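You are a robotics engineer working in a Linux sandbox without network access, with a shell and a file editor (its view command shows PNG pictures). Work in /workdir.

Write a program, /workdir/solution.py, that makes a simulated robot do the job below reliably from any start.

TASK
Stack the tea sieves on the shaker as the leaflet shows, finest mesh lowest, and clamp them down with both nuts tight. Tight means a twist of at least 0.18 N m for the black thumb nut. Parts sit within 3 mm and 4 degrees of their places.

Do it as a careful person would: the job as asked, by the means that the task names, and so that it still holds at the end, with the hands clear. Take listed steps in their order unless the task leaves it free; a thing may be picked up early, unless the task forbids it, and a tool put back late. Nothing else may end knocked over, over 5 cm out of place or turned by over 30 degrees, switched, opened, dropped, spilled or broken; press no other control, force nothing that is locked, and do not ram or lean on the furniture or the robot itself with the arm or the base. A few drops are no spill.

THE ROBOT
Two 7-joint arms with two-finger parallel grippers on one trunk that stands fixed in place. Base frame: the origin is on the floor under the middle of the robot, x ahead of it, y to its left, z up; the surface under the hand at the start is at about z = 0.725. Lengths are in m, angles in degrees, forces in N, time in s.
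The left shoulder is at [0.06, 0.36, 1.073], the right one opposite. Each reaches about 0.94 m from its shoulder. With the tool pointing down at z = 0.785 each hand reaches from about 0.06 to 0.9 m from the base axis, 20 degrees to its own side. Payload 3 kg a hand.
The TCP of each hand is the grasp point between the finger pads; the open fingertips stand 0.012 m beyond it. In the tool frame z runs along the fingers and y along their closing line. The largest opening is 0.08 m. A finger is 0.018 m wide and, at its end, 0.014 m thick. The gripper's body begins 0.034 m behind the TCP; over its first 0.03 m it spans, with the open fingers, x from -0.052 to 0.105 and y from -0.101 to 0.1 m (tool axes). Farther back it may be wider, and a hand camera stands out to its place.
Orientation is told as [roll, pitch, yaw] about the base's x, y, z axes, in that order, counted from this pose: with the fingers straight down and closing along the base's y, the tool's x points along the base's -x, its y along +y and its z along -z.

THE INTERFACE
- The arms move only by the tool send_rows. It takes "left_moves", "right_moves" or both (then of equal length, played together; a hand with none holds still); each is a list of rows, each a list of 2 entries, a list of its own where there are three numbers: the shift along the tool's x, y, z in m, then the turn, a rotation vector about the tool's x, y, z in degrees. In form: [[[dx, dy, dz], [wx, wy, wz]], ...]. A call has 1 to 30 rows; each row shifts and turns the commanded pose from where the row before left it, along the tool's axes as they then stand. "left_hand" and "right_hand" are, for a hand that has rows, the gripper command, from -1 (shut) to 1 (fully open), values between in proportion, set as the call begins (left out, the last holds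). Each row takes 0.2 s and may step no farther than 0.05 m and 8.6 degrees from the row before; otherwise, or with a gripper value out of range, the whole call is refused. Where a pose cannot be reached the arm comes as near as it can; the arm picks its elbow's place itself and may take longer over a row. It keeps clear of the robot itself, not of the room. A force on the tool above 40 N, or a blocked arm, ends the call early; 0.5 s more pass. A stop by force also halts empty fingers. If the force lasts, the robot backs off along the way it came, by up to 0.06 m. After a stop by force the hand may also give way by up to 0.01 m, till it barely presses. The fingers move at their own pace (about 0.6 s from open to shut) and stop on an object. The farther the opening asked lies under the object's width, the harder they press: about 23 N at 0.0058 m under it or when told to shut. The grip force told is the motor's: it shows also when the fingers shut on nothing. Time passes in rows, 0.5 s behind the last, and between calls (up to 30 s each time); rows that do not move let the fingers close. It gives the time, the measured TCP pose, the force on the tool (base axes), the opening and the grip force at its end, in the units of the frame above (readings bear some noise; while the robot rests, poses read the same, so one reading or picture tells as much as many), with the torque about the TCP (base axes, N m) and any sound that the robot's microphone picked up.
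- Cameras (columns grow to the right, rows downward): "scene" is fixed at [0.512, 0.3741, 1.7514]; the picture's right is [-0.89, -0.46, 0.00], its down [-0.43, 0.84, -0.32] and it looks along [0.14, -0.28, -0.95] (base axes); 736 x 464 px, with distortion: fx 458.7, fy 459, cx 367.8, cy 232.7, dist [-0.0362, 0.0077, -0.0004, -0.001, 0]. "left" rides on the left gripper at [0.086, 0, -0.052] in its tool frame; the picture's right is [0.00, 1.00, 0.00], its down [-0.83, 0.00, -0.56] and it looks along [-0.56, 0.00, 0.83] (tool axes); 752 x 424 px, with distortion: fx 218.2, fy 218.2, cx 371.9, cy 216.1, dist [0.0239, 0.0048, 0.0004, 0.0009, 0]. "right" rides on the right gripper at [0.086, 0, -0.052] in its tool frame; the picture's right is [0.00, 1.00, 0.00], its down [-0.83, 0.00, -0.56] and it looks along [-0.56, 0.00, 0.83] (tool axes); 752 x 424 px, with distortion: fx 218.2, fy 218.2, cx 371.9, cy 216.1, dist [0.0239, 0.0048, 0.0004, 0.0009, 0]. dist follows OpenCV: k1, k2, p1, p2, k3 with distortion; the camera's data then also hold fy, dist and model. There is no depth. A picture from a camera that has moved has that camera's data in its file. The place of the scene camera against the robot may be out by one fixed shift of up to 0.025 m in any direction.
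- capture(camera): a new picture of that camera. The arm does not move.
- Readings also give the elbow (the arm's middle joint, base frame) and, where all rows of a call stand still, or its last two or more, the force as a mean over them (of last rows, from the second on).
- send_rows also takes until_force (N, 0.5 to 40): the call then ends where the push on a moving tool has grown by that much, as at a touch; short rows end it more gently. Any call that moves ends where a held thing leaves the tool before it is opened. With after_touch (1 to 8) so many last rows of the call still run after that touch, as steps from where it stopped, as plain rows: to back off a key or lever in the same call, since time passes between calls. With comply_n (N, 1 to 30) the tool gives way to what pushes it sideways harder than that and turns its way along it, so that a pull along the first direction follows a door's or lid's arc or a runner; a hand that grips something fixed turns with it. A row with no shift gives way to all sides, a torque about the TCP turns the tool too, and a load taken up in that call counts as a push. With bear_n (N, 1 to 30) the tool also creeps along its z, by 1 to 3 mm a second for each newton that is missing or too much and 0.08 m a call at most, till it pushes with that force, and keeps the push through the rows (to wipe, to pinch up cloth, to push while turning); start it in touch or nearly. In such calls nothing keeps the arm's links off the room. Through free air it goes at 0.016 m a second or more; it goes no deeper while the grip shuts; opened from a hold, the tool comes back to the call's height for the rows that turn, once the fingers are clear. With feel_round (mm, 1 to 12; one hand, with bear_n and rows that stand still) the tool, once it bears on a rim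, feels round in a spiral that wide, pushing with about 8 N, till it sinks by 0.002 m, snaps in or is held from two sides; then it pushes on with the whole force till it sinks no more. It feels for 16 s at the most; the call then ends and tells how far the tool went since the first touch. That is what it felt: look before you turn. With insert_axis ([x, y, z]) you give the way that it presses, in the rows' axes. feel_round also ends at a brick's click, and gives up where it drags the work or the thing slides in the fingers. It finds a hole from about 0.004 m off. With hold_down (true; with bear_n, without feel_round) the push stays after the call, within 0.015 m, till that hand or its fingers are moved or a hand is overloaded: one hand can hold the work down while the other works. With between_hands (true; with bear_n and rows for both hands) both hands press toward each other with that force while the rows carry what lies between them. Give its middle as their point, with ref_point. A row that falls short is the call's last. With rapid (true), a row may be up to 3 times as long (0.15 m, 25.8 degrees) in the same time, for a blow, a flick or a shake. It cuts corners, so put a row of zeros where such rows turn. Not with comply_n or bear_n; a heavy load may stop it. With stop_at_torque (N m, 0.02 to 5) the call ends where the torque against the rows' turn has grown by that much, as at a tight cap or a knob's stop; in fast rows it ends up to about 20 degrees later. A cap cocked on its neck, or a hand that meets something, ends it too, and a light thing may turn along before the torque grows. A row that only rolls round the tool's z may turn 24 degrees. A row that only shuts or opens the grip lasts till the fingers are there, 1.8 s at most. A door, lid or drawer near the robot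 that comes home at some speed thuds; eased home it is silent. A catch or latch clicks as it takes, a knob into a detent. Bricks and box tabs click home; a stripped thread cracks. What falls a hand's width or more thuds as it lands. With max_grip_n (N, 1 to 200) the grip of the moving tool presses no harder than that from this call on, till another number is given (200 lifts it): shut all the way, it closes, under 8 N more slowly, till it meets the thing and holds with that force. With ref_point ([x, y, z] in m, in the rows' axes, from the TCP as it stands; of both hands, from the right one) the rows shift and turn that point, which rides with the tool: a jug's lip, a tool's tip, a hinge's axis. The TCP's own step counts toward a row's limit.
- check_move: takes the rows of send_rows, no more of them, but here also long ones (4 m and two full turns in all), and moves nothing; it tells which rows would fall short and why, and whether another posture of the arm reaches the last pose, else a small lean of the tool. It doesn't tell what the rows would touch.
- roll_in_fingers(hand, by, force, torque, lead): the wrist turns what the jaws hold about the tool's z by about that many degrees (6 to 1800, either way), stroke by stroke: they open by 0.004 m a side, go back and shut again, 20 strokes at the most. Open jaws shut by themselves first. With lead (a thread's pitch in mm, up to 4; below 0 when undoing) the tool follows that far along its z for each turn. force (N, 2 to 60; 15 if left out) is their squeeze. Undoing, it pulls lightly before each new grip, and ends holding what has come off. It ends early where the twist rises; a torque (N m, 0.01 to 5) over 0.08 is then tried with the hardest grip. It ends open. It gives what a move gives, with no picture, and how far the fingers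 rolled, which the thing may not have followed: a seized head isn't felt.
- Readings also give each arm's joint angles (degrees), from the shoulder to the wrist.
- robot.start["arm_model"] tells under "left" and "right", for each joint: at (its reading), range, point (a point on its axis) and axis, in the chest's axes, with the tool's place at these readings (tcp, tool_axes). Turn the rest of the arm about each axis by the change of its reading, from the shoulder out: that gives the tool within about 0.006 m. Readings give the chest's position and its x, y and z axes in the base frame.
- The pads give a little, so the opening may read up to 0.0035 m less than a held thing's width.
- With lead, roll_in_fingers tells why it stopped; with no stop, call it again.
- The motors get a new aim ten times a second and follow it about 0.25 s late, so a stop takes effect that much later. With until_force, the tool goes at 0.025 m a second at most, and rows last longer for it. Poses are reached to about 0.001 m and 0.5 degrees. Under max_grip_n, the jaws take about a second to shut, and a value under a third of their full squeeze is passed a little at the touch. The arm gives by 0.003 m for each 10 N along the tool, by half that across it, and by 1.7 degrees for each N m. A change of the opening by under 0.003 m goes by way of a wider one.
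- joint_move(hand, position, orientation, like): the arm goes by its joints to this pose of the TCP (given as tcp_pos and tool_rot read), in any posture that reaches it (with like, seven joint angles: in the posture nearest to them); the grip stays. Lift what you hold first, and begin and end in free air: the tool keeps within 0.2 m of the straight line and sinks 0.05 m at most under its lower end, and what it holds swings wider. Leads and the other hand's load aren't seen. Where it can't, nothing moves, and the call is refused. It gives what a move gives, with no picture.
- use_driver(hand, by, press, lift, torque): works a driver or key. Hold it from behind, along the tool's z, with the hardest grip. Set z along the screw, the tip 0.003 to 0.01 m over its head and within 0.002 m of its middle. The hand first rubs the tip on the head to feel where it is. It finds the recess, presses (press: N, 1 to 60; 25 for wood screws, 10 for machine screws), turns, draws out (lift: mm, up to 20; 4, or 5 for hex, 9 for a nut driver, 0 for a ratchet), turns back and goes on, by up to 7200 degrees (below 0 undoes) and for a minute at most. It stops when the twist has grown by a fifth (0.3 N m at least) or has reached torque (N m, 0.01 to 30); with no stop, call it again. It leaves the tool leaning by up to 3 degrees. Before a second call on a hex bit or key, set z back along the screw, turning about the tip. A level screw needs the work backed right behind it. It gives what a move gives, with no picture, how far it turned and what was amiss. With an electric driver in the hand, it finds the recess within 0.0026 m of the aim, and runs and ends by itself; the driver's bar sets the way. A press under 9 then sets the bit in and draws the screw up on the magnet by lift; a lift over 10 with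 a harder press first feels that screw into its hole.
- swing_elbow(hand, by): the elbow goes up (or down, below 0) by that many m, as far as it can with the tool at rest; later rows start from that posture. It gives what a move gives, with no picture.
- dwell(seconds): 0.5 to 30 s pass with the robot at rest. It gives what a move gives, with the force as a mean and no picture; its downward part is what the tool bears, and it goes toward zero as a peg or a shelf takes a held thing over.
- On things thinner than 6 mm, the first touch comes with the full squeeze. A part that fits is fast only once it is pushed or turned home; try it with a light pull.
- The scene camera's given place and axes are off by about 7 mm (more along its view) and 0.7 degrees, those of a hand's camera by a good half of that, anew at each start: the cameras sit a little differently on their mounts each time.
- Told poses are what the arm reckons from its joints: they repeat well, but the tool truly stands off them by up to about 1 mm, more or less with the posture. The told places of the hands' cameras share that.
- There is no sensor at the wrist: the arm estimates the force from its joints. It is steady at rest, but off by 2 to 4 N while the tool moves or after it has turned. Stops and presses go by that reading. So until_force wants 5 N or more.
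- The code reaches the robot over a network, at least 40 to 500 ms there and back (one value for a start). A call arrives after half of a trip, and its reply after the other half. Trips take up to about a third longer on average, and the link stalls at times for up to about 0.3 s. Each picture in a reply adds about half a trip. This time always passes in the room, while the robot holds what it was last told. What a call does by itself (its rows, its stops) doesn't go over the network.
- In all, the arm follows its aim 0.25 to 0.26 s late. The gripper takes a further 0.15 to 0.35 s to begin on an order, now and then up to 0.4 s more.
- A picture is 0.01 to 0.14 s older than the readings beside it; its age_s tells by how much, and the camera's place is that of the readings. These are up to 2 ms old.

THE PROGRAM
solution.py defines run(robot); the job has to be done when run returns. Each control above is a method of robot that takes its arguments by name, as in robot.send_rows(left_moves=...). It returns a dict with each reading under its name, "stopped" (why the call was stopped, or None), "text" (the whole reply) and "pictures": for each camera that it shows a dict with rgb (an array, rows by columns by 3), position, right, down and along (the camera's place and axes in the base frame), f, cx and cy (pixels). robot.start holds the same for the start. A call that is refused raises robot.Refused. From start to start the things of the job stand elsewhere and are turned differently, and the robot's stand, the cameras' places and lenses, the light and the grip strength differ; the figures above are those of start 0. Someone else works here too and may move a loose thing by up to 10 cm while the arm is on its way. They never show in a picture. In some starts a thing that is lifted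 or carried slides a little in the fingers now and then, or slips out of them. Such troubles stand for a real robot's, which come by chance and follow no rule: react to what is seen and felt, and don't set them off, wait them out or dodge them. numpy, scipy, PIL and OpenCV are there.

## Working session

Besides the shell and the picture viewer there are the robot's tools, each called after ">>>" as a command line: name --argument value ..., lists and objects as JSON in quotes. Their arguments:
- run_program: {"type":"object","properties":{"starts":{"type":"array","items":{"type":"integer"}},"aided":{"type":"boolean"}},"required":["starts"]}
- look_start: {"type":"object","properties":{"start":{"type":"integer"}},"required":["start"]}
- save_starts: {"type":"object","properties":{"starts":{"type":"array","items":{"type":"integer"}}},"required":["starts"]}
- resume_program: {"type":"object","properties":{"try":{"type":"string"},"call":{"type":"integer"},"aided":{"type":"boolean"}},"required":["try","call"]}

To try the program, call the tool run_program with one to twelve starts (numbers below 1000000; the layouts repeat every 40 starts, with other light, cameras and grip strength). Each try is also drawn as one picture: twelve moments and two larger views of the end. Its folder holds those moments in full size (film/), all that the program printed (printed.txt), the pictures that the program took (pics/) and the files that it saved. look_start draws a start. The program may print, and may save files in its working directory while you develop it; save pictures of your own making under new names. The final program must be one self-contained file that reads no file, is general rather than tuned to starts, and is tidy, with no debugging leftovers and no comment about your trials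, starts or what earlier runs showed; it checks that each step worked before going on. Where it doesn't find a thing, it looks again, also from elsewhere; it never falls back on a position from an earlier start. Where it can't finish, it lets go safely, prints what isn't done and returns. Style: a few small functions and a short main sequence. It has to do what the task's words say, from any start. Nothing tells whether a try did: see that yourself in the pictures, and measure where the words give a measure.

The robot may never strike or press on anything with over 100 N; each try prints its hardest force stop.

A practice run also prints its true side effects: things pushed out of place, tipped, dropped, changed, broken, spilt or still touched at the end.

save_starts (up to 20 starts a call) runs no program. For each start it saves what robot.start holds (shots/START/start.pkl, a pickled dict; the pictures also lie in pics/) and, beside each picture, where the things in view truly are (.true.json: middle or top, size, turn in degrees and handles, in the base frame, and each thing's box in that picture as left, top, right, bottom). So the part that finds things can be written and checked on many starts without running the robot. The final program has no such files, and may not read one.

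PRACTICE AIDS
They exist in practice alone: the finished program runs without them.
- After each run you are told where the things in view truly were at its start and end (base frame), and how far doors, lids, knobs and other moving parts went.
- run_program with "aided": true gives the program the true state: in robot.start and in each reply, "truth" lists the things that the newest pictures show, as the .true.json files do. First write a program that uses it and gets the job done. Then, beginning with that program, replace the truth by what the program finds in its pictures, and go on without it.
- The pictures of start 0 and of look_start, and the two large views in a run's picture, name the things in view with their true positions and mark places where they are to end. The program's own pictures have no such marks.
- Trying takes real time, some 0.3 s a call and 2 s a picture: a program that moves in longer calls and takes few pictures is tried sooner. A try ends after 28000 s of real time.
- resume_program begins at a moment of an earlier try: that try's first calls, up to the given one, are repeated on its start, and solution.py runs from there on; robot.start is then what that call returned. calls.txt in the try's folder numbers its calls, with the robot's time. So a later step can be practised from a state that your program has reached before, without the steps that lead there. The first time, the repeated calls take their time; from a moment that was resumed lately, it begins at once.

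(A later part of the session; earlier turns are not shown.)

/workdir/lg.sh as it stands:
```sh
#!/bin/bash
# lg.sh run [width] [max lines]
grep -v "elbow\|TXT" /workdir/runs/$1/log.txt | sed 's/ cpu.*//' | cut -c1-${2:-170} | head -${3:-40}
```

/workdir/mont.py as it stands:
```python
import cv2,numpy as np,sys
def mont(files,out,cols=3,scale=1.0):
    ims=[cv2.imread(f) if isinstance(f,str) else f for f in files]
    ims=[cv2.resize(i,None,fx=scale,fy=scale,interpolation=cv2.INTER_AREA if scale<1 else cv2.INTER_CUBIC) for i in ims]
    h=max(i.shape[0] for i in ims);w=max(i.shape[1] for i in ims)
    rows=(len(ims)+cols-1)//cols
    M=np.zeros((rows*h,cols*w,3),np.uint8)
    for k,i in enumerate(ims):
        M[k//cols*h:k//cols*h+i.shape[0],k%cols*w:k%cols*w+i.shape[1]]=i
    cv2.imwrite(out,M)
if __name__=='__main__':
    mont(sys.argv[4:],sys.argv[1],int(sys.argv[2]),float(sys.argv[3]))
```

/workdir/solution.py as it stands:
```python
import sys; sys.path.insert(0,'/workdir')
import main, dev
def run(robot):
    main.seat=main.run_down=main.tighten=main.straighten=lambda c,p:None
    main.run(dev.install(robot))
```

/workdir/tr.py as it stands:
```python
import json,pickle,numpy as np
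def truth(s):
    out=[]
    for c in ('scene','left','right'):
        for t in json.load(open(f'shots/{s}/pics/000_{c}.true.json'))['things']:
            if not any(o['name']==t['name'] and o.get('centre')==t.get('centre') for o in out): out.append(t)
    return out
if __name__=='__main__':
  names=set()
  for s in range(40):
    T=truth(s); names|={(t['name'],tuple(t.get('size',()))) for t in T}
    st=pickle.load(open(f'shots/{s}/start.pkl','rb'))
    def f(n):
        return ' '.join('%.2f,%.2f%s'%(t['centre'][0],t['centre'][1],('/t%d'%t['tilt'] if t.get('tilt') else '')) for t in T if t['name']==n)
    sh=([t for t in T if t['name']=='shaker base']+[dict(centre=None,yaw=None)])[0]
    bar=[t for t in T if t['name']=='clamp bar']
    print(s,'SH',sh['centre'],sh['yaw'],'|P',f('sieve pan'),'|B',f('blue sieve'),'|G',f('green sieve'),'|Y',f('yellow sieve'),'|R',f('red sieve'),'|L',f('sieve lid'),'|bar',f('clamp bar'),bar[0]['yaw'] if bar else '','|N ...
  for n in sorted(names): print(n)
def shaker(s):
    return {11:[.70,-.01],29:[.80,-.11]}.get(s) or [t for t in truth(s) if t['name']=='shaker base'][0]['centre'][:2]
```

```bash
cd /workdir; cat src/g_act.py
```

```text
# ---------------------------------------------------------------- getting about and looking

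SEARCH_ROUND = ((-0.15, 0.25), (-0.15, -0.25), (0.05, 0.3), (0.05, -0.25), (-0.15, 0), (0.1, 0))


def travel(cell, arm, goal, without=None, opening=None):
    """Takes the arm and its load to the goal on a clear way; empty fingers get the opening asked."""
    opening = arm.opening if opening is None else opening
    balls = finger_balls(min(opening, arm.opening))
    if arm.load:
        balls = np.vstack([balls, load_balls(arm.load.kind, arm.in_hand)])
    stops = route(cell, arm, cell.solids(without), arm.pose, goal, balls, arm.roll)
    for stop in stops or ():
        arm.raise_elbow()
        narrower = opening if opening < arm.opening - 0.003 else None
        if arm.play(arm.line(arm.pose, stop, roll=arm.roll), narrower) or not (arm.is_at(stop) or not arm.slide(stop)):
            break
    if not arm.is_at(goal):
        cell.balked.append(goal)
        raise Trouble(arm.reply["stopped"] or "the hand did not get there")
    if opening > arm.opening + 0.003:
        arm.grip(opening)


def park(cell, arm):
    """Takes the arm out of the way, and there back into its plain posture."""
    goal = parked(arm)
    with suppress(Trouble):
        if not arm.is_at(goal):
            travel(cell, arm, goal)
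    if arm.is_wound() or not arm.is_at(goal):
        arm.unwind(goal)
    if not arm.is_at(goal):
        raise Trouble("the hand did not get out of the way")


def reach(cell, arm, goal, without=None, opening=None):
    park(cell, cell.other(arm))
    if arm.is_wound() and not arm.load:
        park(cell, arm)
    travel(cell, arm, goal, without, opening)


def views_of(cell, arm, target, stands):
    """Pictures of the target from those stands (distance, turn of the hand) that the arm can get to."""
    views = []
    for far, yaw in stands:
        tool = viewpoint(cell, arm, target, far, yaw * arm.sign)
        if tool is not None:
            with suppress(Trouble):
                reach(cell, arm, tool)
                views.append(View(arm))
    return views


def overview(arm, ahead, aside):
    """A picture from high above the table."""
    arm.slide(moved(arm.pose, UP * max(1.13 - arm.pose[2, 3], 0)), 0.035)
    arm.slide(pose((ahead, aside * arm.sign, 1.13)) @ DOWN, 0.035)
    return View(arm)


def survey(cell):
    """Finds the shaker, sets both cameras right by it, and finds the leaflet and the parts."""
    views = []
    for ahead, aside in ((0.48, 0.18), (0.62, 0.18), (0.34, 0.25), (0.55, 0.4)):
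        views += [overview(arm, ahead, aside) for arm in cell.arms]
        cell.shaker = find_shaker(views[-2:])
        if cell.shaker is not None:
            break
    else:
        raise Trouble("the shaker is not in sight")
    for arm in cell.arms:
        cell.room, cell.leaflet = room_round(cell.shaker), find_leaflet(cell, views)
        views += views_of(cell, arm, cell.shaker[:3, 3], ((0.34, 45), (0.24, -45), (0.34, -135), (0.24, 135)))
        if calibrate(cell, arm, [view for view in views if view.arm is arm]) < 0.45:
            raise Trouble(f"the {arm.side} camera does not make out the shaker")
    find_parts(cell, views)
    left, right = cell.parts[-2:]
    if not (left.lost or right.lost) and left.pose[1, 3] < right.pose[1, 3]:
        left.pose, right.pose = right.pose, left.pose


def nearer_arm(cell, point):
    return cell.arms[int(point[1] < 0)]


def lookalikes(cell, part):
    """Yields the poses of what looks like the part: round its last place, on the stack, then all over the table."""
    ledges = [BASE_Z] + [at[2, 3] + half[-1] for other in cell.parts if other.seated and other.kind is not NUT
                         for at, half in solids_of(other.kind, cell.shaker @ other.seat)][-3:]
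    places = [] if part.pose is None else [(*part.pose[:2, 3], BOARD_Z), (*cell.shaker[:2, 3], max(ledges) - 0.06)]
    places += [(*(cell.shaker[:2, 3] + offset), BOARD_Z) for offset in SEARCH_ROUND]
    for place in np.array(places):
        views = views_of(cell, nearer_arm(cell, place), place, ((0.34, 30), (0.34, -60), (0.34, -150)))
        if views:
            yield from [at for at, colour in sightings(cell, part, views, (0, 0.02, 0.04), ledges) if colour == part.colour][:2]


def near_fit(cell, part, guess):
    """How well near pictures from two sides bear out the part about there, however it is tilted, and its pose."""
    views = views_of(cell, nearer_arm(cell, guess[:3, 3]), guess[:3, 3], ((0.2, 0), (0.2, -90)))
    best = fallen_fit(cell, part, guess, views)
    is_it = views and could_lie(cell, part.kind, best[1]) and colour_of(part.kind, best[1], views) == part.colour
    return best if is_it else (0, guess)


def search(cell, part):
    """Looks for a lost part until a find is beyond doubt; failing that, the best find has to do."""
    best = (0.38, None)
    for guess in lookalikes(cell, part):
        best = max(best, near_fit(cell, part, guess), key=BY_SUPPORT)
        if best[0] > 0.53:
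            break
    if best[1] is None:
        raise Trouble(f"the {part.name} is not in sight")
    part.pose, part.lost = best[1], False


def look_at(cell, part, views):
    """Brings the part's pose up to date from near pictures. A slight roll of the bar is taken for an effect of its shadow."""
    seen = spot(cell, part, part.pose, views)
    if seen is None:
        part.lost, part.seated = True, False
        raise Trouble("it is not where it was")
    roll = np.degrees(seen[2, 1])
    part.pose = nudged(seen, (0, 0, 0, -roll, 0, 0), 0.01) if part.kind is BAR and abs(roll) < 6 else seen


def look_closely(cell, part):
    views = views_of(cell, nearer_arm(cell, part.pose[:3, 3]), part.pose[:3, 3], [(0.15, -45)])
    if views:
        look_at(cell, part, views)


# ---------------------------------------------------------------- carrying

def differs(a, b, shift, turn):
    return np.linalg.norm(a[:3, 3] - b[:3, 3]) > shift or np.linalg.norm(turn_of(inverse(a) @ b)) > turn


def go_down(cell, plan, tool, slack):
    """Goes down to the tool pose, to within the slack, and shuts the fingers; from a raised hold it goes on until it touches."""
    deepest = backed_off(tool, -plan.rise)
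    plan.arm.slide(deepest, 0.005, until_force=10)
    if np.linalg.norm((plan.arm.pose - deepest)[:3, 3]) > slack + plan.rise:
        cell.balked.append(plan.pick)
        raise Trouble("the fingers met something on the way down")
    plan.arm.grip(0)


def release(arm, opening):
    if arm.load:
        arm.load.pose, arm.load = arm.pose @ arm.in_hand, None
    arm.grip(opening)
    arm.slide(backed_off(arm.pose, APPROACH))


def pick(cell, part, plan):
    """Goes to the part, looks whether it is still there, grips it and lifts it."""
    arm, kind, expected = plan.arm, part.kind, part.pose
    reach(cell, arm, backed_off(plan.pick, APPROACH), opening=kind.opening)
    look_at(cell, part, [View(arm)])
    if differs(aligned(kind, part.pose, expected), expected, 0.008, 8):
        raise Trouble("it lies otherwise than was thought")
    tool = aligned(kind, part.pose, expected) @ inverse(expected) @ plan.pick
    arm.slide(backed_off(tool, 0.025))
    go_down(cell, plan, tool, 0.003 if kind is BAR else 0.005)
    if not kind.width[0] < arm.opening < kind.width[1]:
        cell.balked.append(plan.pick)
        raise Trouble("the fingers did not close on it")
    arm.load, arm.in_hand = part, inverse(arm.pose) @ part.pose
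    arm.slide(backed_off(arm.pose, APPROACH), 0.012)
    check_load(cell, arm)


def check_load(cell, arm):
    """Makes sure that the part is in the hand, and measures how it sits there; returns the picture."""
    part, view = arm.load, View(arm)
    seen = spot(cell, part, view.tool @ arm.in_hand, [view])
    if seen is None:
        raise Trouble("it is not in the hand as it should be")
    part.pose, arm.in_hand = seen, inverse(view.tool) @ seen
    return view


def tool_for(arm, goal, near):
    """The tool's pose that brings the load to the goal, turned about as the pose near is."""
    return aligned(arm.load.kind, goal, near @ arm.in_hand) @ inverse(arm.in_hand)


def lower(arm, place, lead_in):
    """Lowers the load until it bears, feeling for the way in if it stops short; returns whether it is down."""
    def is_down():
        return arm.pose[2, 3] - place[2, 3] < 0.003

    arm.settle(moved(place, UP * (lead_in + 0.004)))
    arm.slide(moved(place, -0.004 * UP), 0.004, until_force=6)
    if not is_down():
        arm.press()
    if not is_down():
        arm.press(feel_round=4)
    return is_down()


def put(cell, arm, goal, place):
    """Carries the load to the goal, lines it up by sight, sets it down and looks where it came to rest."""
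    part, kind, on_shaker = arm.load, arm.load.kind, inverse(cell.shaker) @ goal
    for _ in range(3):
        reach(cell, arm, moved(tool_for(arm, cell.shaker @ on_shaker, place), UP * (kind.lead_in + HOVER)), part)
        track_shaker(cell, part, check_load(cell, arm))
        if lower(arm, tool_for(arm, cell.shaker @ on_shaker, place), kind.lead_in):
            break
        arm.slide(moved(arm.pose, UP * HOVER))
    else:
        raise Trouble("it does not go down into its place")
    release(arm, kind.opening)
    view = View(arm)
    look_at(cell, part, [view])
    track_shaker(cell, part, view)


def set_aside(cell, arm):
    """Lays the load on a free spot, or failing that on what is under it."""
    part = arm.load
    for goal in free_spots(cell, part)[:60]:
        tools = goal @ spun(np.arange(0, 360, 10 if part.kind.is_round else 180)) @ inverse(arm.in_hand)
        costs = pose_costs(cell, arm, cell.solids(part), tools, part.kind.opening, APPROACH)
        if costs.min() < 3:
            with suppress(Trouble):
                reach(cell, arm, moved(tools[costs.argmin()], UP * APPROACH), part)
            break
    if arm.load:
        arm.slide(moved(arm.pose, UP * (TABLE_Z - 0.005 - (arm.pose @ arm.in_hand)[2, 3])), 0.005, until_force=6)
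        release(arm, part.kind.opening)


def let_go(cell, arm):
    """Frees the hand and draws it back."""
    with suppress(Trouble):
        if arm.load:
            set_aside(cell, arm)
        elif not arm.is_at(parked(arm)):
            if arm.read("gripper_force") > 5:
                arm.grip(arm.opening + 0.012)
            arm.slide(backed_off(arm.pose, 0.025))


def carry(cell, part, plan):
    pick(cell, part, plan)
    put(cell, plan.arm, plan.goal, plan.place)


def shove(cell, part, plan):
    """Shoves the part along the board, and looks where it ended."""
    arm = plan.arm
    reach(cell, arm, backed_off(plan.pick, APPROACH), opening=plan.opening)
    part.lost = True
    go_down(cell, plan, plan.pick, 0.005)
    if arm.slide(moved(arm.pose, (plan.place - plan.pick)[:3, 3]), 0.005, until_force=15):
        cell.balked.append(plan.pick)
        raise Trouble("it does not slide")
    release(arm, plan.opening)
    part.pose = plan.goal
    search(cell, part)


def turn_over(cell, nut, plan):
    """Lifts an upturned nut and passes it to the other hand, which takes it by its face and lays it down upright."""
    giver, taker, back = plan.arm, cell.other(plan.arm), pose(-0.06 * UP)
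    pick(cell, nut, plan)
    travel(cell, giver, pose((cell.shaker[0, 3] - 0.15, 0, 1.1), (-90 * giver.sign, 0, 0)) @ DOWN @ spun(35 * giver.sign), nut)
    check_load(cell, giver)
    tool = aligned(NUT, nut.pose, giver.pose) @ spun(90 * giver.sign) @ pose(0.017 * UP) @ DOWN
    travel(cell, taker, tool @ back, nut, NUT.opening)
    take_nut(taker, nut.pose, taker.line(taker.pose, tool, 0.005), until_force=10)
    giver.load, taker.load, taker.in_hand = None, nut, inverse(taker.pose) @ nut.pose
    giver.grip(NUT.opening)
    giver.slide(giver.pose @ back)
    park(cell, giver)
    check_load(cell, taker)
    set_aside(cell, taker)
    look_closely(cell, nut)


def make_handy(cell, part):
    """Turns the part over, or carries or shoves it to a handier spot; returns whether there was a way."""
    upturned = part.kind is NUT and tilt_of(part.pose) > 150
    lift = (turn_over_plan(cell, part), turn_over) if upturned else (relay_plan(cell, part), carry)
    ways = [(plan, act) for plan, act in (lift, (shove_plan(cell, part), shove)) if plan]
    if ways:
        plan, act = min(ways, key=lambda way: way[0].cost)
        act(cell, part, plan)
    return bool(ways)


def lay_ready(cell, part):
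    """Moves a part to a flat, free spot if it lies askew or will be out of reach beside the full stack."""
    look_closely(cell, part)
    for _ in range(2):
        if tilt_of(part.pose) < 6 and plans_to_seat(cell, part, part.pose) or not make_handy(cell, part):
            return


def is_seated(cell, part):
    shift, turn = (0.005, 10) if part.kind is NUT else (0.0035, 3)
    return part.seated or not differs(aligned(part.kind, cell.shaker @ part.seat, part.pose), part.pose, shift, turn)


def seat(cell, part):
    """Brings a part to its seat, by way of a free spot if one hand cannot do it at one go."""
    for _ in range(4):
        if is_seated(cell, part):
            part.seated = True
            return
        plan = first_routed(cell, part, plans_to_seat(cell, part, part.pose))
        if plan:
            carry(cell, part, plan)
        elif not make_handy(cell, part):
            part.lost = True
            raise Trouble("no hand can take it to its place")
    raise Trouble("it does not sit right")


def lean_of(cell, arm):
    """How far the lid sits aside from the shaker's axis, seen from over the bar; nothing where the picture does not tell."""
    (lid, bar), view = cell.parts[5:7], View(arm)
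    tracked = track_shaker(cell, bar, view)
    support, at = fit_part(cell, lid, cell.shaker @ lid.seat, [view], 0.002, 0.3)
    return (at - cell.shaker @ lid.seat)[:3, 3] * (1, 1, 0) * (tracked and support > 0.45)


def straighten(cell, lid):
    """Draws a leaning stack upright by the lid's knob; a little too far at first, to take up the play of the lower sieves."""
    for plan in plans_for(cell, cell.solids(lid), LID, cell.shaker @ lid.seat, cell.shaker @ lid.seat)[:1]:
        arm, hold = plan.arm, inverse(cell.shaker) @ plan.pick
        reach(cell, arm, backed_off(plan.pick, 0.05), opening=LID.opening)
        lean = lean_of(cell, arm)
        tool = moved(cell.shaker @ hold, lean)
        for _ in range(3):
            if np.linalg.norm(lean) < 0.0013:
                return
            go_down(cell, plan, tool, 0.005)
            tool, upright = moved(tool, -lean), moved(arm.pose, -lean)
            arm.slide(moved(upright, -0.4 * lean))
            arm.settle(upright)
            release(arm, LID.opening)
            arm.slide(backed_off(tool, 0.05))
            lean = lean_of(cell, arm)


# ---------------------------------------------------------------- the nuts

CROSSWISE, NEAR_BAR, LEAST_TIGHT, MOST_TURN = 80, 1900, 2400, 4600


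def arc(axis, hold, first, last, step, sunk, fall=PITCH / 360):
    """Tool poses for turning clockwise about the axis from one angle to another, going down with the thread."""
    angles = np.linspace(first, last, int(abs(last - first) / step) + 2)
    return moved(axis @ spun(-angles) @ hold, np.outer(np.minimum(sunk + (angles - first) * fall, THREAD_RUN), -UP))


def slips(arm, poses):
    """Turns on in short steps. Once the nut withstands the full grip, its corners pass under the pads and work the jaws."""
    openings = [arm.opening]
    for start, goal in zip(poses, poses[1:]):
        if arm.play(np.array([goal]), start=start):
            raise Trouble(arm.reply["stopped"])
        openings.append(arm.opening)
    changes = np.diff(openings)
    return min(changes[changes > 0].sum(), -changes[changes < 0].sum()) > 0.0006


def axis_of(cell, nut, arm, hold):
    """The nut's seat, centred by looks from two sides; they also show whether it has gone down its thread."""
    axis, views = cell.shaker @ nut.seat, []
    for angle in (0, CROSSWISE):
        reach(cell, arm, backed_off(axis @ spun(-angle) @ hold, APPROACH), opening=NUT.opening)
        views.append(View(arm))
    nut.pose = cell.shaker @ nut.place
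    look_at(cell, nut, views)
    *off, up = (nut.pose - cell.shaker @ nut.place)[:3, 3] + 0.011 * (nut.pose[:3, 2] - UP)
    if np.hypot(*off) > 0.005 or tilt_of(nut.pose) > 10:
        nut.seated, nut.turned = False, 0
        raise Trouble("it is not on its rod")
    if abs(up) > 0.003:
        nut.turned = max((axis - nut.pose)[2, 3], 0) * 360 / PITCH
    return moved(axis, np.r_[off, 0] / 2)


def felt(arm, axis, tool):
    """The axis, moved as far as the shut fingers have drawn the tool aside; off its middle, strokes would rock the stack."""
    closing = tool[:3, 1]
    return moved(axis, closing * (closing @ (arm.pose - tool)[:3, 3]))


def take_nut(arm, axis, way, **options):
    """Goes this way with open fingers and shuts them on the nut; returns its axis as they find it."""
    if arm.play(way, **options):
        raise Trouble("the fingers met something beside the nut")
    arm.settle(way[-1])
    arm.grip(0)
    if not NUT.width[0] < arm.opening < NUT.width[1]:
        raise Trouble("the fingers did not close on it")
    return felt(arm, axis, way[-1])


def turn_nut(cell, nut, until_tight):
    """Turns a nut down, stroke by stroke: to just above the bar, or until it is tight."""
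    seat(cell, nut)
    arm, hold, sweep = stroke_plan(cell, nut)
    sweep = CROSSWISE if nut.tight else sweep
    axis, step, angle, nut.tight = axis_of(cell, nut, arm, hold), 16 if tilt_of(hold) > 179.5 else 8, CROSSWISE, False
    axis = take_nut(arm, axis, arm.line(arm.pose, arc(axis, hold, angle, angle, step, nut.sunk)[0], 0.005), until_force=10)
    while not nut.tight if until_tight else nut.turned < NEAR_BAR:
        if nut.turned > MOST_TURN:
            raise Trouble("it does not get tight")
        arm.grip(NUT.opening)
        axis = take_nut(arm, axis, arc(axis, hold, angle, 0, 22 if step > 8 else step, nut.sunk, 0))
        feeling = until_tight and nut.turned + sweep > LEAST_TIGHT
        angle = sweep - 70 * feeling if until_tight else min(sweep, NEAR_BAR - nut.turned)
        stroke = arc(axis, hold, 0, angle, step, nut.sunk)
        if arm.play(stroke[1:], start=stroke[0]):
            raise Trouble(arm.reply["stopped"])
        axis = felt(arm, axis, stroke[-1])
        nut.turned += angle
        if feeling:
            nut.tight = slips(arm, arc(axis, hold, angle, sweep, 8, nut.sunk))
            nut.turned, angle = nut.turned + 70, sweep
    release(arm, NUT.opening)


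def run_down(cell, nut):
    turn_nut(cell, nut, until_tight=False)


def tighten(cell, nut):
    turn_nut(cell, nut, until_tight=True)


# ---------------------------------------------------------------- the job

def persist(cell, step, part):
    """Does a step; after a trouble the hands are freed, what is lost is looked for, and the step is tried again."""
    for _ in range(8):
        for other in cell.parts:
            if other.lost:
                search(cell, other)
        try:
            return step(cell, part)
        except Trouble as trouble:
            print(f"{part.name}: {trouble}")
            for arm in cell.arms:
                let_go(cell, arm)
    raise Trouble(f"gave up on the {part.name}")


def run(robot):
    cell = Cell(robot, [Arm(robot, "left"), Arm(robot, "right")])
    *sieves, lid, bar, left_nut, right_nut = cell.parts
    try:
        survey(cell)
        for part in (right_nut, left_nut, bar):
            with suppress(Trouble):
                persist(cell, lay_ready, part)
        for part in (*sieves, lid, bar):
            persist(cell, seat, part)
        for nut in (left_nut, right_nut):
            persist(cell, run_down, nut)
        with suppress(Trouble):
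            persist(cell, straighten, lid)
        for nut in (right_nut, left_nut) * 2:
            persist(cell, tighten, nut)
        print("Done: the sieves are stacked and both nuts are tight.")
    except Trouble as trouble:
        undone = [part.name for part in cell.parts if not part.seated or part.kind is NUT and not part.tight]
        print(f"Not done ({trouble}):", ", ".join(undone))
    for arm in cell.arms if cell.room else ():
        with suppress(Trouble):
            park(cell, arm)
```

```bash
cd /workdir; cp main.py solution.py; ls runs | tail -25; ls runs/045_start286; ./lg.sh 045_start286 200 60
```

```text
039_start171
040_start171
041_start171
042_start171
043_start201
043_start203
043_start206
043_start209
043_start211
043_start212
043_start215
043_start218
043_start221
043_start224
043_start226
043_start229
044_start206
045_start244
045_start246
045_start254
045_start256
045_start262
045_start272
045_start276
045_start286
calls.txt
film
film.png
log.txt
pics
printed.txt
solution.py
state_43.pkl
state_48.pkl
state_51.pkl
state_78.pkl
v000.pkl
v001.pkl
v002.pkl
v003.pkl
v004.pkl
v005.pkl
v006.pkl
v007.pkl
v008.pkl
v009.pkl
v010.pkl
v011.pkl
v012.pkl
v013.pkl
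v014.pkl
v015.pkl
v016.pkl
[23 t30 r39] calibrate 0.79 n5 [0.599  0.0408] [ 0.0047  0.0009 -0.002 ] [-0.1001 -0.2924  0.2291]
[43 t63 r72] calibrate 0.76 n5 [0.6003 0.0408] [-0.0005 -0.0058 -0.0066] [ 0.1743 -0.4806  0.1913]
[43 t63 r79] sightings lid v0 
[43 t63 r86] sightings pan v0 
[43 t63 r95] sightings clamp bar v0 
[43 t63 r98] sightings left nut v0 
[43 t63 r98] find_parts 
      pan [ 0.477 -0.267  0.729] err [ 1.1  2.1 -2.8] tilt 3.2/0
      blue sieve [ 0.621 -0.27   0.729] err [ 0.8  0.  -2.8] tilt 2.0/0
      green sieve [0.64  0.362 0.732] err [-0.1  1.4 -0.3] tilt 0.6/0
      yellow sieve [0.443 0.384 0.73 ] err [-1.3  1.3 -2.2] tilt 2.2/0
      red sieve [ 0.62  -0.14   0.732] err [-0.2  0.6 -0.4] tilt 0.7/0
      lid [ 0.474 -0.134  0.732] err [-1.   0.6  0.5] tilt 0.6/0
      clamp bar [ 0.379 -0.158  0.723] err [-0.1  1.  -0.6] tilt 0.3/0
      left nut [0.672 0.214 0.732] err [-0.5  1.4 -0.6] tilt 2.3/0
      right nut [0.46  0.217 0.731] err [-0.5  1.6 -1.1] tilt 3.7/0
[43 t63 r98] == lay_ready right nut
[48 t87 r117] spot right nut v10 ['lay_ready'] 0.56 err [-0.2 -0.5 -0.7] tilt 2.5/0 moved [ 0.6 -2.1 -0.1]
[48 t87 r117] == lay_ready left nut
[51 t91 r122] spot left nut v11 ['lay_ready'] 0.62 err [-1.3  1.2  0.2] tilt 1.6/0 moved [-0.8 -0.8  1.3]
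[51 t91 r122] == lay_ready clamp bar
[55 t100 r131] spot clamp bar v12 ['lay_ready'] 0.56 err [ 0.2  1.1 -0.4] tilt 0.7/0 moved [0.4 0.1 0.2]
[55 t100 r133] relay_plan clamp bar l c3.1 t0/0 goal [0.506 0.241 0.732]
[55 t100 r133] shove_plan clamp bar None
[61 t115 r146] spot clamp bar v13 ['lay_ready', 'pick'] 0.77 err [-1.1  1.2 -0.9] tilt 2.9/0 moved [-1.   0.1 -0.5]
[63 t118 r149]   STOP send_rows stopped in row 7 (left hand): the force on the tool passed its limit at 40 N (the readings are from after the 
[67 t123 r160] spot clamp bar v14 ['pick', 'check_load'] 0.70 err [-0.9  0.7 -0.8] tilt 0.4/0 moved [-1.2 -1.2  0.2]
[67 t123 r160] pick clamp bar l c3.1 t0/0 goal [0.506 0.241 0.732] opening 0.0273 rise 0.0065 depth 0.0100
[72 t130 r170] spot clamp bar v15 ['put', 'check_load'] 0.71 err [-0.7  0.2 -0.4] tilt 0.3/0 moved [ 0.1  0.2 -0.3]
[72 t130 r170] track_shaker 0.00 [0.6003 0.0408] 0.01
[74 t134 r176] lower True off [-0.0104  0.3536 -1.0873] F [-1.3  0.4  0.2]
[78 t137 r181] spot clamp bar v16 ['lay_ready', 'put'] 0.85 err [-0.6  1.  -0.6] tilt 0.6/0 moved [0.2 0.7 0.6]
[78 t137 r181] track_shaker 0.00 [0.6003 0.0408] 0.01
[78 t137 r181] == <lambda> pan
[78 t137 r181] == <lambda> blue sieve
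[78 t137 r181] == <lambda> green sieve
[78 t137 r181] == <lambda> yellow sieve
[78 t137 r181] == <lambda> red sieve
[78 t137 r181] == <lambda> lid
[78 t137 r181] == <lambda> clamp bar
[78 t137 r181] == <lambda> left nut
[78 t137 r181] == <lambda> right nut
[78 t137 r181] == <lambda> lid
[78 t137 r181] == <lambda> right nut
[78 t137 r181] == <lambda> left nut
[78 t137 r181] == <lambda> right nut
[78 t137 r181] == <lambda> left nut
```

```bash
cd /workdir; cat dev.py; cat show2.py; cat t25.py
```

```text
"""logging and truth stand-ins"""
import sys,time,pickle,functools,os
import main
from main import *
np.set_printoptions(precision=4,suppress=True,linewidth=200)
class Tap:
    def __init__(s,robot):
        s.r=robot; s.start=robot.start; s.Refused=robot.Refused; s.n=0; s.t=0; s.last=None; s.t0=time.time(); s.pics=0
    def __getattr__(s,k):
        f=getattr(s.r,k)
        def g(**kw):
            try: rep=f(**kw)
            except s.Refused as e: log('  REFUSED',k,str(e)[:300]); raise
            s.n+=1; s.t=rep.get('t',s.t); s.last=rep
            if rep.get('stopped') and 'as much as was asked' not in rep['stopped']: log('  STOP',k,rep['stopped'][:110])
            for l in rep['text'].split('\n'):
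                if k not in('capture','swing_elbow') and l and not l.startswith(('left_','right_','chest','t:','left j','right j','stop')): log('  TXT',l[:200])
            return rep
        return g
TAP=None; CELL=None; STACK=[]
def log(*a):
    with open('log.txt','a') as f: print('[%d t%.0f r%.0f]'%(TAP.n,TAP.t,time.time()-TAP.t0),*a,file=f)
def rpy(P): return np.round(turn_of(P),1)
def wrap(name,show=None):
    f=getattr(main,name)
    @functools.wraps(f)
    def g(*a,**k):
        STACK.append(name); t=time.process_time()
        if name in('spot','track_shaker'): SUP[:]=[0]
        try:
            r=f(*a,**k)
            if show: log(name,show(r,*a,**k),'cpu %.1f'%(time.process_time()-t))
            return r
        finally: STACK.pop()
    setattr(main,name,g)
def desc(pl): return pl and '%s c%.1f t%.0f/%.0f goal %s'%(pl.arm.side[0],pl.cost,180-tilt_of(pl.pick),180-tilt_of(pl.place),pl.goal[:3,3].round(3))
def ps(P): return None if P is None else '%s tilt %.1f'%(P[:3,3],tilt_of(P))
def install(robot):
    global TAP
    TAP=Tap(robot)
    C=main.Cell
    def mk(*a,**k):
        global CELL
        CELL=C(*a,**k); return CELL
    main.Cell=mk
    init=View.__init__
    def vinit(s,arm,*a):
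        init(s,arm,*a); s.truth=TAP.last.get('truth'); s.no=TAP.pics; TAP.pics+=1
        d=dict(side=arm.side,tool=s.tool,opening=s.opening,picture=s.picture,truth=s.truth,where=list(STACK),load=arm.load and arm.load.name,in_hand=arm.in_hand,
               parts={p.name:(p.pose,p.seated,p.lost,p.turned) for p in CELL.parts},shaker=CELL.shaker,leaflet=CELL.leaflet,fix=arm.camera_fix,call=TAP.n,now=NOW[0])
        pickle.dump(d,open('v%03d.pkl'%s.no,'wb'))
    View.__init__=vinit
    for n in ('survey','search','put','views_of','overview','check_load','turn_nut','let_go','lay_ready','shove'): wrap(n)
    def err(p,P,views):
        T=things([v for v in views if v.truth],p.name)
        if P is None or not T: return ps(P)
        ctr=P[:3,3]+P[:3,2]*T[0]['size'][2]/2; T=min(T,key=lambda t:np.linalg.norm(t['centre']-ctr))
        return 'err %s tilt %.1f/%d'%(((ctr-T['centre'])*1e3+(0,0,.9)).round(1),tilt_of(P),T['tilt'])
    wrap('spot',lambda r,c,p,g,v:'%s v%d %s %.2f %s moved %s'%(p.name,v[-1].no,STACK[-3:-1],max(SUP),err(p,r,v),None if r is None else ((r-g)[:3,3]*1e3).round(1)))
    wrap('find_parts',lambda r,c,v,*a:''.join('\n      %s %s %s'%(p.name,'LOST' if p.lost else p.pose[:3,3].round(3),'' if p.lost else err(p,p.pose,v)) for p in c.parts if not p.seated))
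    bf=main.best_fit
    def bf2(c,p,g,v,shift,t):
        r=bf(c,p,g,v,shift,t)
        if shift>.005: log('near',p.name,[x.no for x in v],'%.2f'%r[0],(r[1]-c.shaker)[:3,3].round(3),err(p,r[1],v),v and colour_of(p.kind,r[1],v))
        return r
    wrap('sightings',lambda r,c,p,v,*a:'%s v%d %s'%(p.name,v[0].no,[((at-c.shaker)[:3,3].round(2).tolist(),col) for at,col in r if col==p.colour or not a][:3] if a else ''))
    wrap('track_shaker',lambda r,c,p,v:'%.2f %s %.2f'%(SUP[-1],c.shaker[:2,3],turn_of(c.shaker)[2]))
    wrap('calibrate',lambda r,c,a,v:'%.2f n%d %s %s %s'%(r,len(v),c.shaker[:2,3],a.camera_fix[:3,3],turn_of(a.camera_fix)))
    wrap('axis_of',lambda r,c,n,*a:'off %s z %.4f turned %d'%((r-c.shaker@n.seat)[:2,3]*1e3,n.pose[2,3],n.turned))
    wrap('pick',lambda r,c,p,pl:'%s %s opening %.4f rise %.4f depth %.4f'%(p.name,desc(pl),pl.arm.opening,pl.rise,(inverse(pl.arm.in_hand)@pose((0,0,.012)))[2,3]))
    wrap('lower',lambda r,arm,place,l:'%s off %s F %s'%(r,(arm.pose-place)[:3,3]*1e3,arm.read('ft_force')))
    wrap('relay_plan',lambda r,c,p:'%s %s'%(p.name,desc(r)))
    wrap('turn_over_plan',lambda r,c,p:'%s %s'%(p.name,desc(r)))
    wrap('fallen_fit',lambda r,c,p,g,v:'%s %s %.2f %s %s'%(p.name,[x.no for x in v],r[0],(r[1]-c.shaker)[:3,3].round(3),err(p,r[1],v)))
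    wrap('shove_plan',lambda r,c,p:'%s %s'%(p.name,desc(r)))
    wrap('felt',lambda r,arm,axis,tool:'%s -> %s F %s Tz %.2f'%(((r-axis)[:2,3]*1e3).round(1),(r[:2,3]*1e3).round(1),arm.read('ft_force'),arm.read('ft_torque')[2]))
    wrap('lean_of',lambda r,c,a:'%s %s %.2f %s'%(a.side,r*1e3,SUP[-1],stack(c.shaker[:2,3].round(2))))
    wrap('stroke_plan',lambda r,c,p:'%s %s lean %.0f sweep %d'%(p.name,r[0].side,180-tilt_of(r[1]),r[2]))
    wrap('slips',lambda r,arm,*a:'%s %s Tz %s'%(r,OPEN[-10:],TZ[-14:]))
    ft=main.fit
    def ft2(*a,**k):
        r=ft(*a,**k); SUP.append(r[1]); return r
    main.fit=ft2
    re_=Arm.raise_elbow
    def re2(s):
        e0=s.read('elbow')-s.posture(s.pose).elbow; n=TAP.n; re_(s)
        if TAP.n>n: log('  elbow',s.side,e0.round(3),'->',(s.read('elbow')-s.posture(s.pose).elbow).round(3),s.pose[:3,3].round(2))
    Arm.raise_elbow=re2
    uw=Arm.unwind
    def uw2(s,goal):
        j=s.read('joint angles'); n=TAP.n; uw(s,goal); log('  UNWIND',s.side,j,'->',s.read('joint angles') if TAP.n>n else 'REFUSED',s.is_at(goal))
    Arm.unwind=uw2
    take=Arm.take
    def tk(s,rep):
        old=getattr(s,'reply',None) and (s.is_wound(),s.read('joint angles'),s.pose[:3,3].round(2))
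        r=take(s,rep)
        if old and not old[0] and s.is_wound(): log('  WOUND',s.side,STACK[-2:],old[1],old[2],'->',s.read('joint angles'),s.pose[:3,3].round(2))
        OPEN.append(round(s.opening*1e4)); TZ.append(round(100*s.read('ft_torque')[2])); return r
    Arm.take=tk
    play=Arm.play; LAST=[]
    def pl(s,poses,*a,**k):
        LAST[:]=[s,poses[-1]]; return play(s,poses,*a,**k)
    Arm.play=pl
    def tr(s,msg):
        Exception.__init__(s,msg)
        if LAST: a,g=LAST; log('!! %s | %s off %s rot %s F %s op %.4f room %.3f %s'%(msg,a.side,((a.pose-g)[:3,3]*1e3).round(1),turn_of(a.pose@inverse(g)).round(1),a.read('ft_force'),a.opening,a.posture(g).room,str(a.reply.get('stopped'))[:60]),a.read('joint angles'))
    Trouble.__init__=tr
    pers=main.persist
    def p2(cell,step,part):
        NOW[0]=part.name; log('==',step.__name__,part.name); pickle.dump(state(cell),open('state_%d.pkl'%TAP.n,'wb')); return pers(cell,step,part)
    main.persist=p2
    return TAP
OPEN=[]; TZ=[]; NOW=[None]; SUP=[0]
def state(c): return dict(shaker=c.shaker,leaflet=c.leaflet,room=c.room,parts=[(p.pose,p.seated,p.turned,p.lost) for p in c.parts],fix=[a.camera_fix for a in c.arms])
NAMES={'pan':'sieve pan','lid':'sieve lid','left nut':'black thumb nut','right nut':'black thumb nut'}
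def things(views,name): return [t for v in views for t in v.truth if t['name']==NAMES.get(name,name)]
def true_pose(kind,t,sh):
    h=t['size'][2]; tilt=t['tilt'] if t['tilt']<90 else 180-t['tilt']
    P=pose(t['centre'])
    if tilt>=1:
        q=np.array(t['centre'][:2])-sh-BOARD_CENTRE; o=np.abs(q)-BOARD_HALF; d=np.zeros(3)
        if kind is BAR: d[0]=np.sign(q[0])
        else: k=np.argmax(o); d[k]=np.sign(q[k])
        P=P@pose(turn=np.cross(UP,d)*tilt)
    return P@spun(t['yaw'])@pose((0,0,-h/2))

def restore(robot,path,seated=()):
    st=pickle.load(open(path,'rb')); c=main.Cell(robot,[Arm(robot,'left'),Arm(robot,'right')])
    c.shaker,c.leaflet,c.room=st['shaker'],st['leaflet'],st['room']
    for p,q in zip(c.parts,st['parts']): p.pose,p.seated,p.turned,p.lost=q
    for a,f in zip(c.arms,st['fix']): a.camera_fix=f
    for p in c.parts:
        if p.name in seated: p.pose,p.seated=c.shaker@p.seat,True
    return c
def stack(sh):
    T=[t for t in TAP.last.get('truth') or [] if t['centre'][2]>0.74 and np.hypot(*(np.array(t['centre'][:2])-sh))<.09 and t['name'] not in('sieve leaflet',) and 'rod' not in t['name']]
    T.sort(key=lambda t:t['centre'][2])
    return ' '.join('%s(%d,%d%s)'%(t['name'].replace('sieve','').strip()[:3],*np.round((np.array(t['centre'][:2])-sh)*1e3),(',t%d'%t['tilt'] if t['tilt'] else '')+(',z%.3f y%d'%(t['centre'][2],t['yaw']) if 'nut' in t['name'] else '')) for t in T)

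def inject(most=2,names=('lid','clamp bar','left nut','right nut'),lo=0.2,hi=.95):
    """practice only: let go of the load somewhere on its way to the seat"""
    rng=np.random.default_rng(int(TAP.start['left_tcp_pos'][0]*1e6)); done={}; tv=main.travel
    def travel(cell,arm,goal,without=None,opening=None):
        p=arm.load
        if p and p.name in names and done.get(p.name,0)<most and np.linalg.norm((goal@arm.in_hand-cell.shaker@p.seat)[:2,3])<.02 and np.linalg.norm((goal-arm.pose)[:2,3])>.05:
            done[p.name]=done.get(p.name,0)+1
            balls=np.vstack([finger_balls(arm.opening),load_balls(p.kind,arm.in_hand)])
            stops=route(cell,arm,cell.solids(without),arm.pose,goal,balls,arm.roll)
            if stops:
                ends=[arm.pose]+stops; L=np.array([np.linalg.norm((a-b)[:3,3]) for a,b in zip(ends,ends[1:])]); s=rng.uniform(lo,hi)*L.sum()
                for stop,l in zip(stops,L):
                    way=arm.line(arm.pose,stop,roll=arm.roll)
                    if s>l: arm.play(way); s-=l; continue
                    k=int(s/l*len(way))
                    if k: arm.play(way[:k])
                    p.pose,p.lost,arm.load=arm.pose@arm.in_hand,True,None
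                    log('INJECT',p.name,'rel',(p.pose-cell.shaker)[:3,3].round(3))
                    arm.play(way[k:k+3],arm.opening+.008); arm.grip(0); p.pose=arm.pose@arm.in_hand
                    raise Trouble('injected drop')
        return tv(cell,arm,goal,without,opening)
    main.travel=travel
import pickle,sys,cv2,glob
from mont import mont
ims=[]
for a in sys.argv[3:]:
    run,n=a.split(':')
    d=pickle.load(open(glob.glob(f'runs/{run}/v{int(n):03d}.pkl')[0],'rb')); im=d['picture']['rgb'][:,:,::-1].copy()
    cv2.putText(im,f"{a} {d['side']} {d['now']} {'/'.join(d['where'])}",(5,415),0,.6,(0,255,255),2); ims.append(im)
mont(ims,'v/a.png',int(sys.argv[1]),float(sys.argv[2]))
from sim import *
import main
pf=main.plans_for
def pf2(c,s,k,a,b,rise=0.,roll=0.):
    r=pf(c,s,k,a,b,rise,roll)
    for p in r: p.ease=(rise,roll)
    return r
main.plans_for=pf2
def go(s):
    c=make(s); o=[]
    for p in c.parts[:5:-1]:
        if tilt_of(p.pose)>6 or not plans_to_seat(c,p,p.pose):
            pl=relay_plan(c,p)
            if not pl: o.append(p.name[:3]+' NONE'); continue
            if pl.ease!=(0,0): o.append('%s t%d %s c%.1f'%(p.name[:3],tilt_of(p.pose),pl.ease,pl.cost))
            p.pose=pl.goal
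    return '%d: %s'%(s,'; '.join(o)) if o else ''
from multiprocessing import Pool
with Pool(2) as P: print(' | '.join(x for x in P.map(go,range(40)) if x))
```

```bash
cd /workdir; sed -n 58,68p runs/045_start286/calls.txt | cut -c1-600; grep -n "^\[6[2-4] " runs/045_start286/log.txt | cut -c1-300; for s in 246 254; do echo == $s; grep -v "elbow\|TXT" runs/045_start$s/log.txt | sed 's/ cpu.*//' | grep -A14 "relay_plan clamp" | cut -c1-210 | head -20; done
```

```text
58 108.1 s swing_elbow
59 114.1 s send_rows
60 115.3 s dwell
61 115.4 s capture
62 116.4 s send_rows
63 118.4 s send_rows
64 120.4 s send_rows
65 121.7 s send_rows
66 122.8 s dwell
67 122.9 s capture
68 124.2 s swing_elbow
34:[63 t118 r149]   STOP send_rows stopped in row 7 (left hand): the force on the tool passed its limit at 40 N (the readings are from after the 
== 246
[56 t100 r134] relay_plan clamp bar l c3.1 t0/0 goal [0.507 0.241 0.732]
[56 t100 r134] shove_plan clamp bar None
[61 t114 r146] spot clamp bar v13 ['lay_ready', 'pick'] 0.71 err [-0.8  0.2 -1.5] tilt 0.6/0 moved [-1.1 -1.1 -1.1]
[67 t121 r158] spot clamp bar v14 ['pick', 'check_load'] 0.52 err [0.5 1.3 7.5] tilt 9.9/16 moved [ 1.  -1.4 -0.7]
[67 t121 r158] pick clamp bar l c3.1 t0/0 goal [0.507 0.241 0.732] opening 0.0271 rise 0.0065 depth 0.0073
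[71 t127 r169] spot clamp bar v15 ['put', 'check_load'] 0.43 err [-2.4  4.3 17.3] tilt 8.2/22 moved [0.3 0.5 0.6]
[71 t127 r169] track_shaker 0.00 [0.6006 0.0413] 0.02
[73 t130 r175]   STOP send_rows stopped in row 5 (left hand): the held thing left the tool; the commanded pose is now the measured one
[73 t130 r175] !! it slipped out of the fingers | left off [ 0.3 -1.2 21.4] rot [-0.1  0.1 -0.2] F [-0.1  0.1 -1.1] op 0.0000 room 0.158 stopped in row 5 (left hand): the held thing left the tool;  [ 19.1  30.1
[85 t146 r200] sightings clamp bar v16 [([-0.11, 0.19, -0.04], 'steel')]
[91 t163 r213] fallen_fit clamp bar [19, 20] 0.68 [-0.106  0.189 -0.037] err [-0.3  0.1 -0.7] tilt 0.2/0
[94 t167 r218] spot clamp bar v21 ['lay_ready'] 0.86 err [-0.4  0.3 -0.3] tilt 2.4/0 moved [0.1 0.4 0.4]
[94 t167 r218] == <lambda> pan
[94 t167 r218] == <lambda> blue sieve
[94 t167 r218] == <lambda> green sieve
== 254
[74 t153 r183] relay_plan clamp bar l c3.1 t1/0 goal [0.705 0.1   0.732]
[74 t153 r183] shove_plan clamp bar None
[77 t159 r188] spot clamp bar v17 ['lay_ready', 'pick'] 0.77 err [-0.3 -2.5 -1.7] tilt 1.0/0 moved [-0.5 -0.  -0.7]
[83 t168 r202] spot clamp bar v18 ['pick', 'check_load'] 0.66 err [ 1.2  2.1 10.5] tilt 9.2/16 moved [1.2 0.9 2.7]
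[83 t168 r202] pick clamp bar l c3.1 t1/0 goal [0.705 0.1   0.732] opening 0.0274 rise 0.0065 depth 0.0052
[85 t172 r205]   STOP send_rows stopped in row 4 (left hand): the held thing left the tool; the commanded pose is now the measured one
[85 t172 r205] !! it slipped out of the fingers | left off [-86.7 -55.1 -16.3] rot [-6.3  6.5 73.9] F [ 0.1  1.4 -1.2] op 0.0000 room 0.076 stopped in row 4 (left hand): the held thing left the tool;  [ 14.4  3
[98 t196 r233] sightings clamp bar v19 [([-0.23, 0.12, -0.04], 'steel'), ([-0.2, -0.1, -0.02], 'steel')]
[104 t215 r249] fallen_fit clamp bar [22, 23] 0.74 [-0.23   0.119 -0.044] err [ 0.3 -2.9 -0.6] tilt 0.3/0
[107 t220 r255] spot clamp bar v24 ['lay_ready'] 0.77 err [ 0.5 -2.7 -0.7] tilt 0.3/0 moved [ 0.2  0.1 -0.2]
[107 t220 r255] == <lambda> pan
[107 t220 r255] == <lambda> blue sieve
[107 t220 r255] == <lambda> green sieve
[107 t220 r255] == <lambda> yellow sieve
[107 t220 r255] == <lambda> red sieve
```

```bash
cd /workdir; time python3 t25.py; cat sim.py | head -60
```

```text
0: rig t8 (0.0065, 0) c1.0 | 1: lef t8 (0.0065, 0) c1.9; cla t14 (0.003, 0) c0.8 | 3: cla t0 (0.0065, 0) c1.3 | 4: cla t0 (0.0065, 0) c2.9 | 6: cla t0 (0.0065, 0) c2.9 | 8: lef t9 (0.0065, 0) c0.9 | 10: lef t8 (0.003, 0) c0.7 | 11: lef t9 (0.0065, 0) c0.9 | 12: lef t8 (0.0065, 0) c0.9 | 14: rig t8 (0.0065, 0) c0.9; cla t0 (0.0065, 0) c2.2 | 16: cla t0 (0.0065, 0) c2.2 | 17: rig t8 (0.003, 0) c1.2; cla t0 (0.0065, 0) c1.4 | 19: cla t0 (0.0065, 0) c2.2 | 21: cla t18 (0.0065, 0) c1.6 | 22: lef t8 (0.003, 0) c0.7; cla t0 (0.003, -10) c3.4 | 23: cla t0 (0.0065, 0) c1.6 | 25: rig t9 (0.0065, 0) c2.0 | 26: rig t8 (0.003, -10) c5.9; cla t0 (0.0065, 0) c1.3 | 27: rig t8 (0.003, 0) c0.7; cla t0 (0.0065, 0) c1.3 | 28: lef t10 (0.0065, 0) c1.0; cla t9 (0.003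, 0) c2.1 | 30: rig t9 (0.003, 0) c1.8; cla t0 (0.0065, 0) c1.7 | 31: lef t9 (0.0065, 0) c0.9 | 32: rig t8 (0.003, 0) c0.7; cla t17 (0.0065, 0) c1.4 | 34: cla t12 (0.0065, 0) c1.3 | 35: cla t0 (0.0065, 0) c1.3 | 36: cla t0 (0.0065, 0) c2.2
from main import *
from tr import truth,shaker
import pickle,time,sys
class Fake:
    def __init__(s,st): s.start=st
def underside(kind):
    a=np.arange(0,2*np.pi,.1); c=np.c_[np.cos(a),np.sin(a)]
    if kind is BAR: return np.array([(x,y,0) for x in np.linspace(-.092,.092,93) for y in np.linspace(-.014,.014,15)])
    rings={id(SIEVE):[(.048,0),(.053,.008)],id(LID):[(.048,0),(.053,.008)],id(NUT):[(.008,0),(.004,0),(.0155,.004),(.012,.004)]}[id(kind)]
    return np.vstack([np.c_[c*r,0*a+z] for r,z in rings])
def true_pose(kind,t,sh):
    h=t['size'][2]; tilt=t['tilt'] if t['tilt']<90 else 180-t['tilt']
    P=pose(t['centre'])
    if tilt>=1:
        q=np.array(t['centre'][:2])-sh-BOARD_CENTRE; o=np.abs(q)-BOARD_HALF; d=np.zeros(3)
        if kind is BAR: d[0]=np.sign(q[0])
        else: k=np.argmax(o); d[k]=np.sign(q[k])
        P=P@pose(turn=np.cross(UP,d)*tilt)
    return P@spun(t['yaw'])@pose((0,0,-h/2))
NAMES={'pan':'sieve pan','lid':'sieve lid','left nut':'black thumb nut','right nut':'black thumb nut'}
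def make(s):
    st=pickle.load(open(f'shots/{s}/start.pkl','rb')); r=Fake(st); c=Cell(r,[Arm(r,'left'),Arm(r,'right')])
    sh=np.array(shaker(s)); c.shaker=pose((*sh,BASE_Z)); c.room=room_round(c.shaker); T=truth(s)
    L=[t for t in T if t['name']=='sieve leaflet']
    c.leaflet=pose(L[0]['centre'],(0,0,L[0]['yaw']+90))@spun(35,(0,1,0)) if L else pose((sh[0]+.25,sh[1]+(0 if s!=24 else .01),.858))@spun(35,(0,1,0))
    for p in c.parts:
        t=[t for t in T if t['name']==NAMES.get(p.name,p.name)][0]; T.remove(t); p.pose=moved(true_pose(p.kind,t,sh),-.001*UP); p.lost=False
    return c
def desc(pl): return '%s c%.1f t%.0f/%.0f g%.1f'%(pl.arm.side[0],pl.cost,180-tilt_of(pl.pick),180-tilt_of(pl.place),1e3*gaps(c.solids(p)[2:],pl.pick,finger_balls(p.kind.opening)))
def direct(c,p): return first_routed(c,p,plans_to_seat(c,p,p.pose))
if __name__=='__main__':
  for s in [int(a) for a in sys.argv[1:]] or range(40):
    c=make(s); t0=time.time(); out=[]
    if s==26: c.leaflet[0,3]=c.shaker[0,3]+.277
    for p in c.parts[:5:-1]:
        if tilt_of(p.pose)>6 or not plans_to_seat(c,p,p.pose):
            pl=relay_plan(c,p); out.append('%s RELAY '%p.name[:3]+(desc(pl) if pl else 'FAIL %s tilt %d yaw %d'%((p.pose[:2,3]-c.shaker[:2,3]).round(3),tilt_of(p.pose),turn_of(p.pose)[2])))
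            sp=shove_plan(c,p)
            if sp: out.append('SHOVE %s c%.1f t%d by %s'%(sp.arm.side[0],sp.cost,180-tilt_of(sp.pick),(sp.goal-p.pose)[:2,3].round(2)))
            if sp and (not pl or sp.cost<pl.cost): pl=sp; out[-1]+=' CHOSEN'
            if pl: p.pose=pl.goal
    for p in c.parts:
        pl=direct(c,p)
        if not pl:
            pl=relay_plan(c,p); out.append('%s RELAY '%p.name+(desc(pl) if pl else 'FAIL'))
            if pl: p.pose=pl.goal; pl=direct(c,p)
        if not pl or pl.cost>2.5: out.append(p.name[:3]+' '+(desc(pl) if pl else 'FAIL'))
        p.pose=c.shaker@p.seat
    for p in c.parts[7:]: stroke_plan(c,p)
    print(s,shaker(s),'%.0fs'%(time.time()-t0),' | '.join(out),flush=True)
real	0m55.055s
user	1m43.330s
sys	0m1.265s
```

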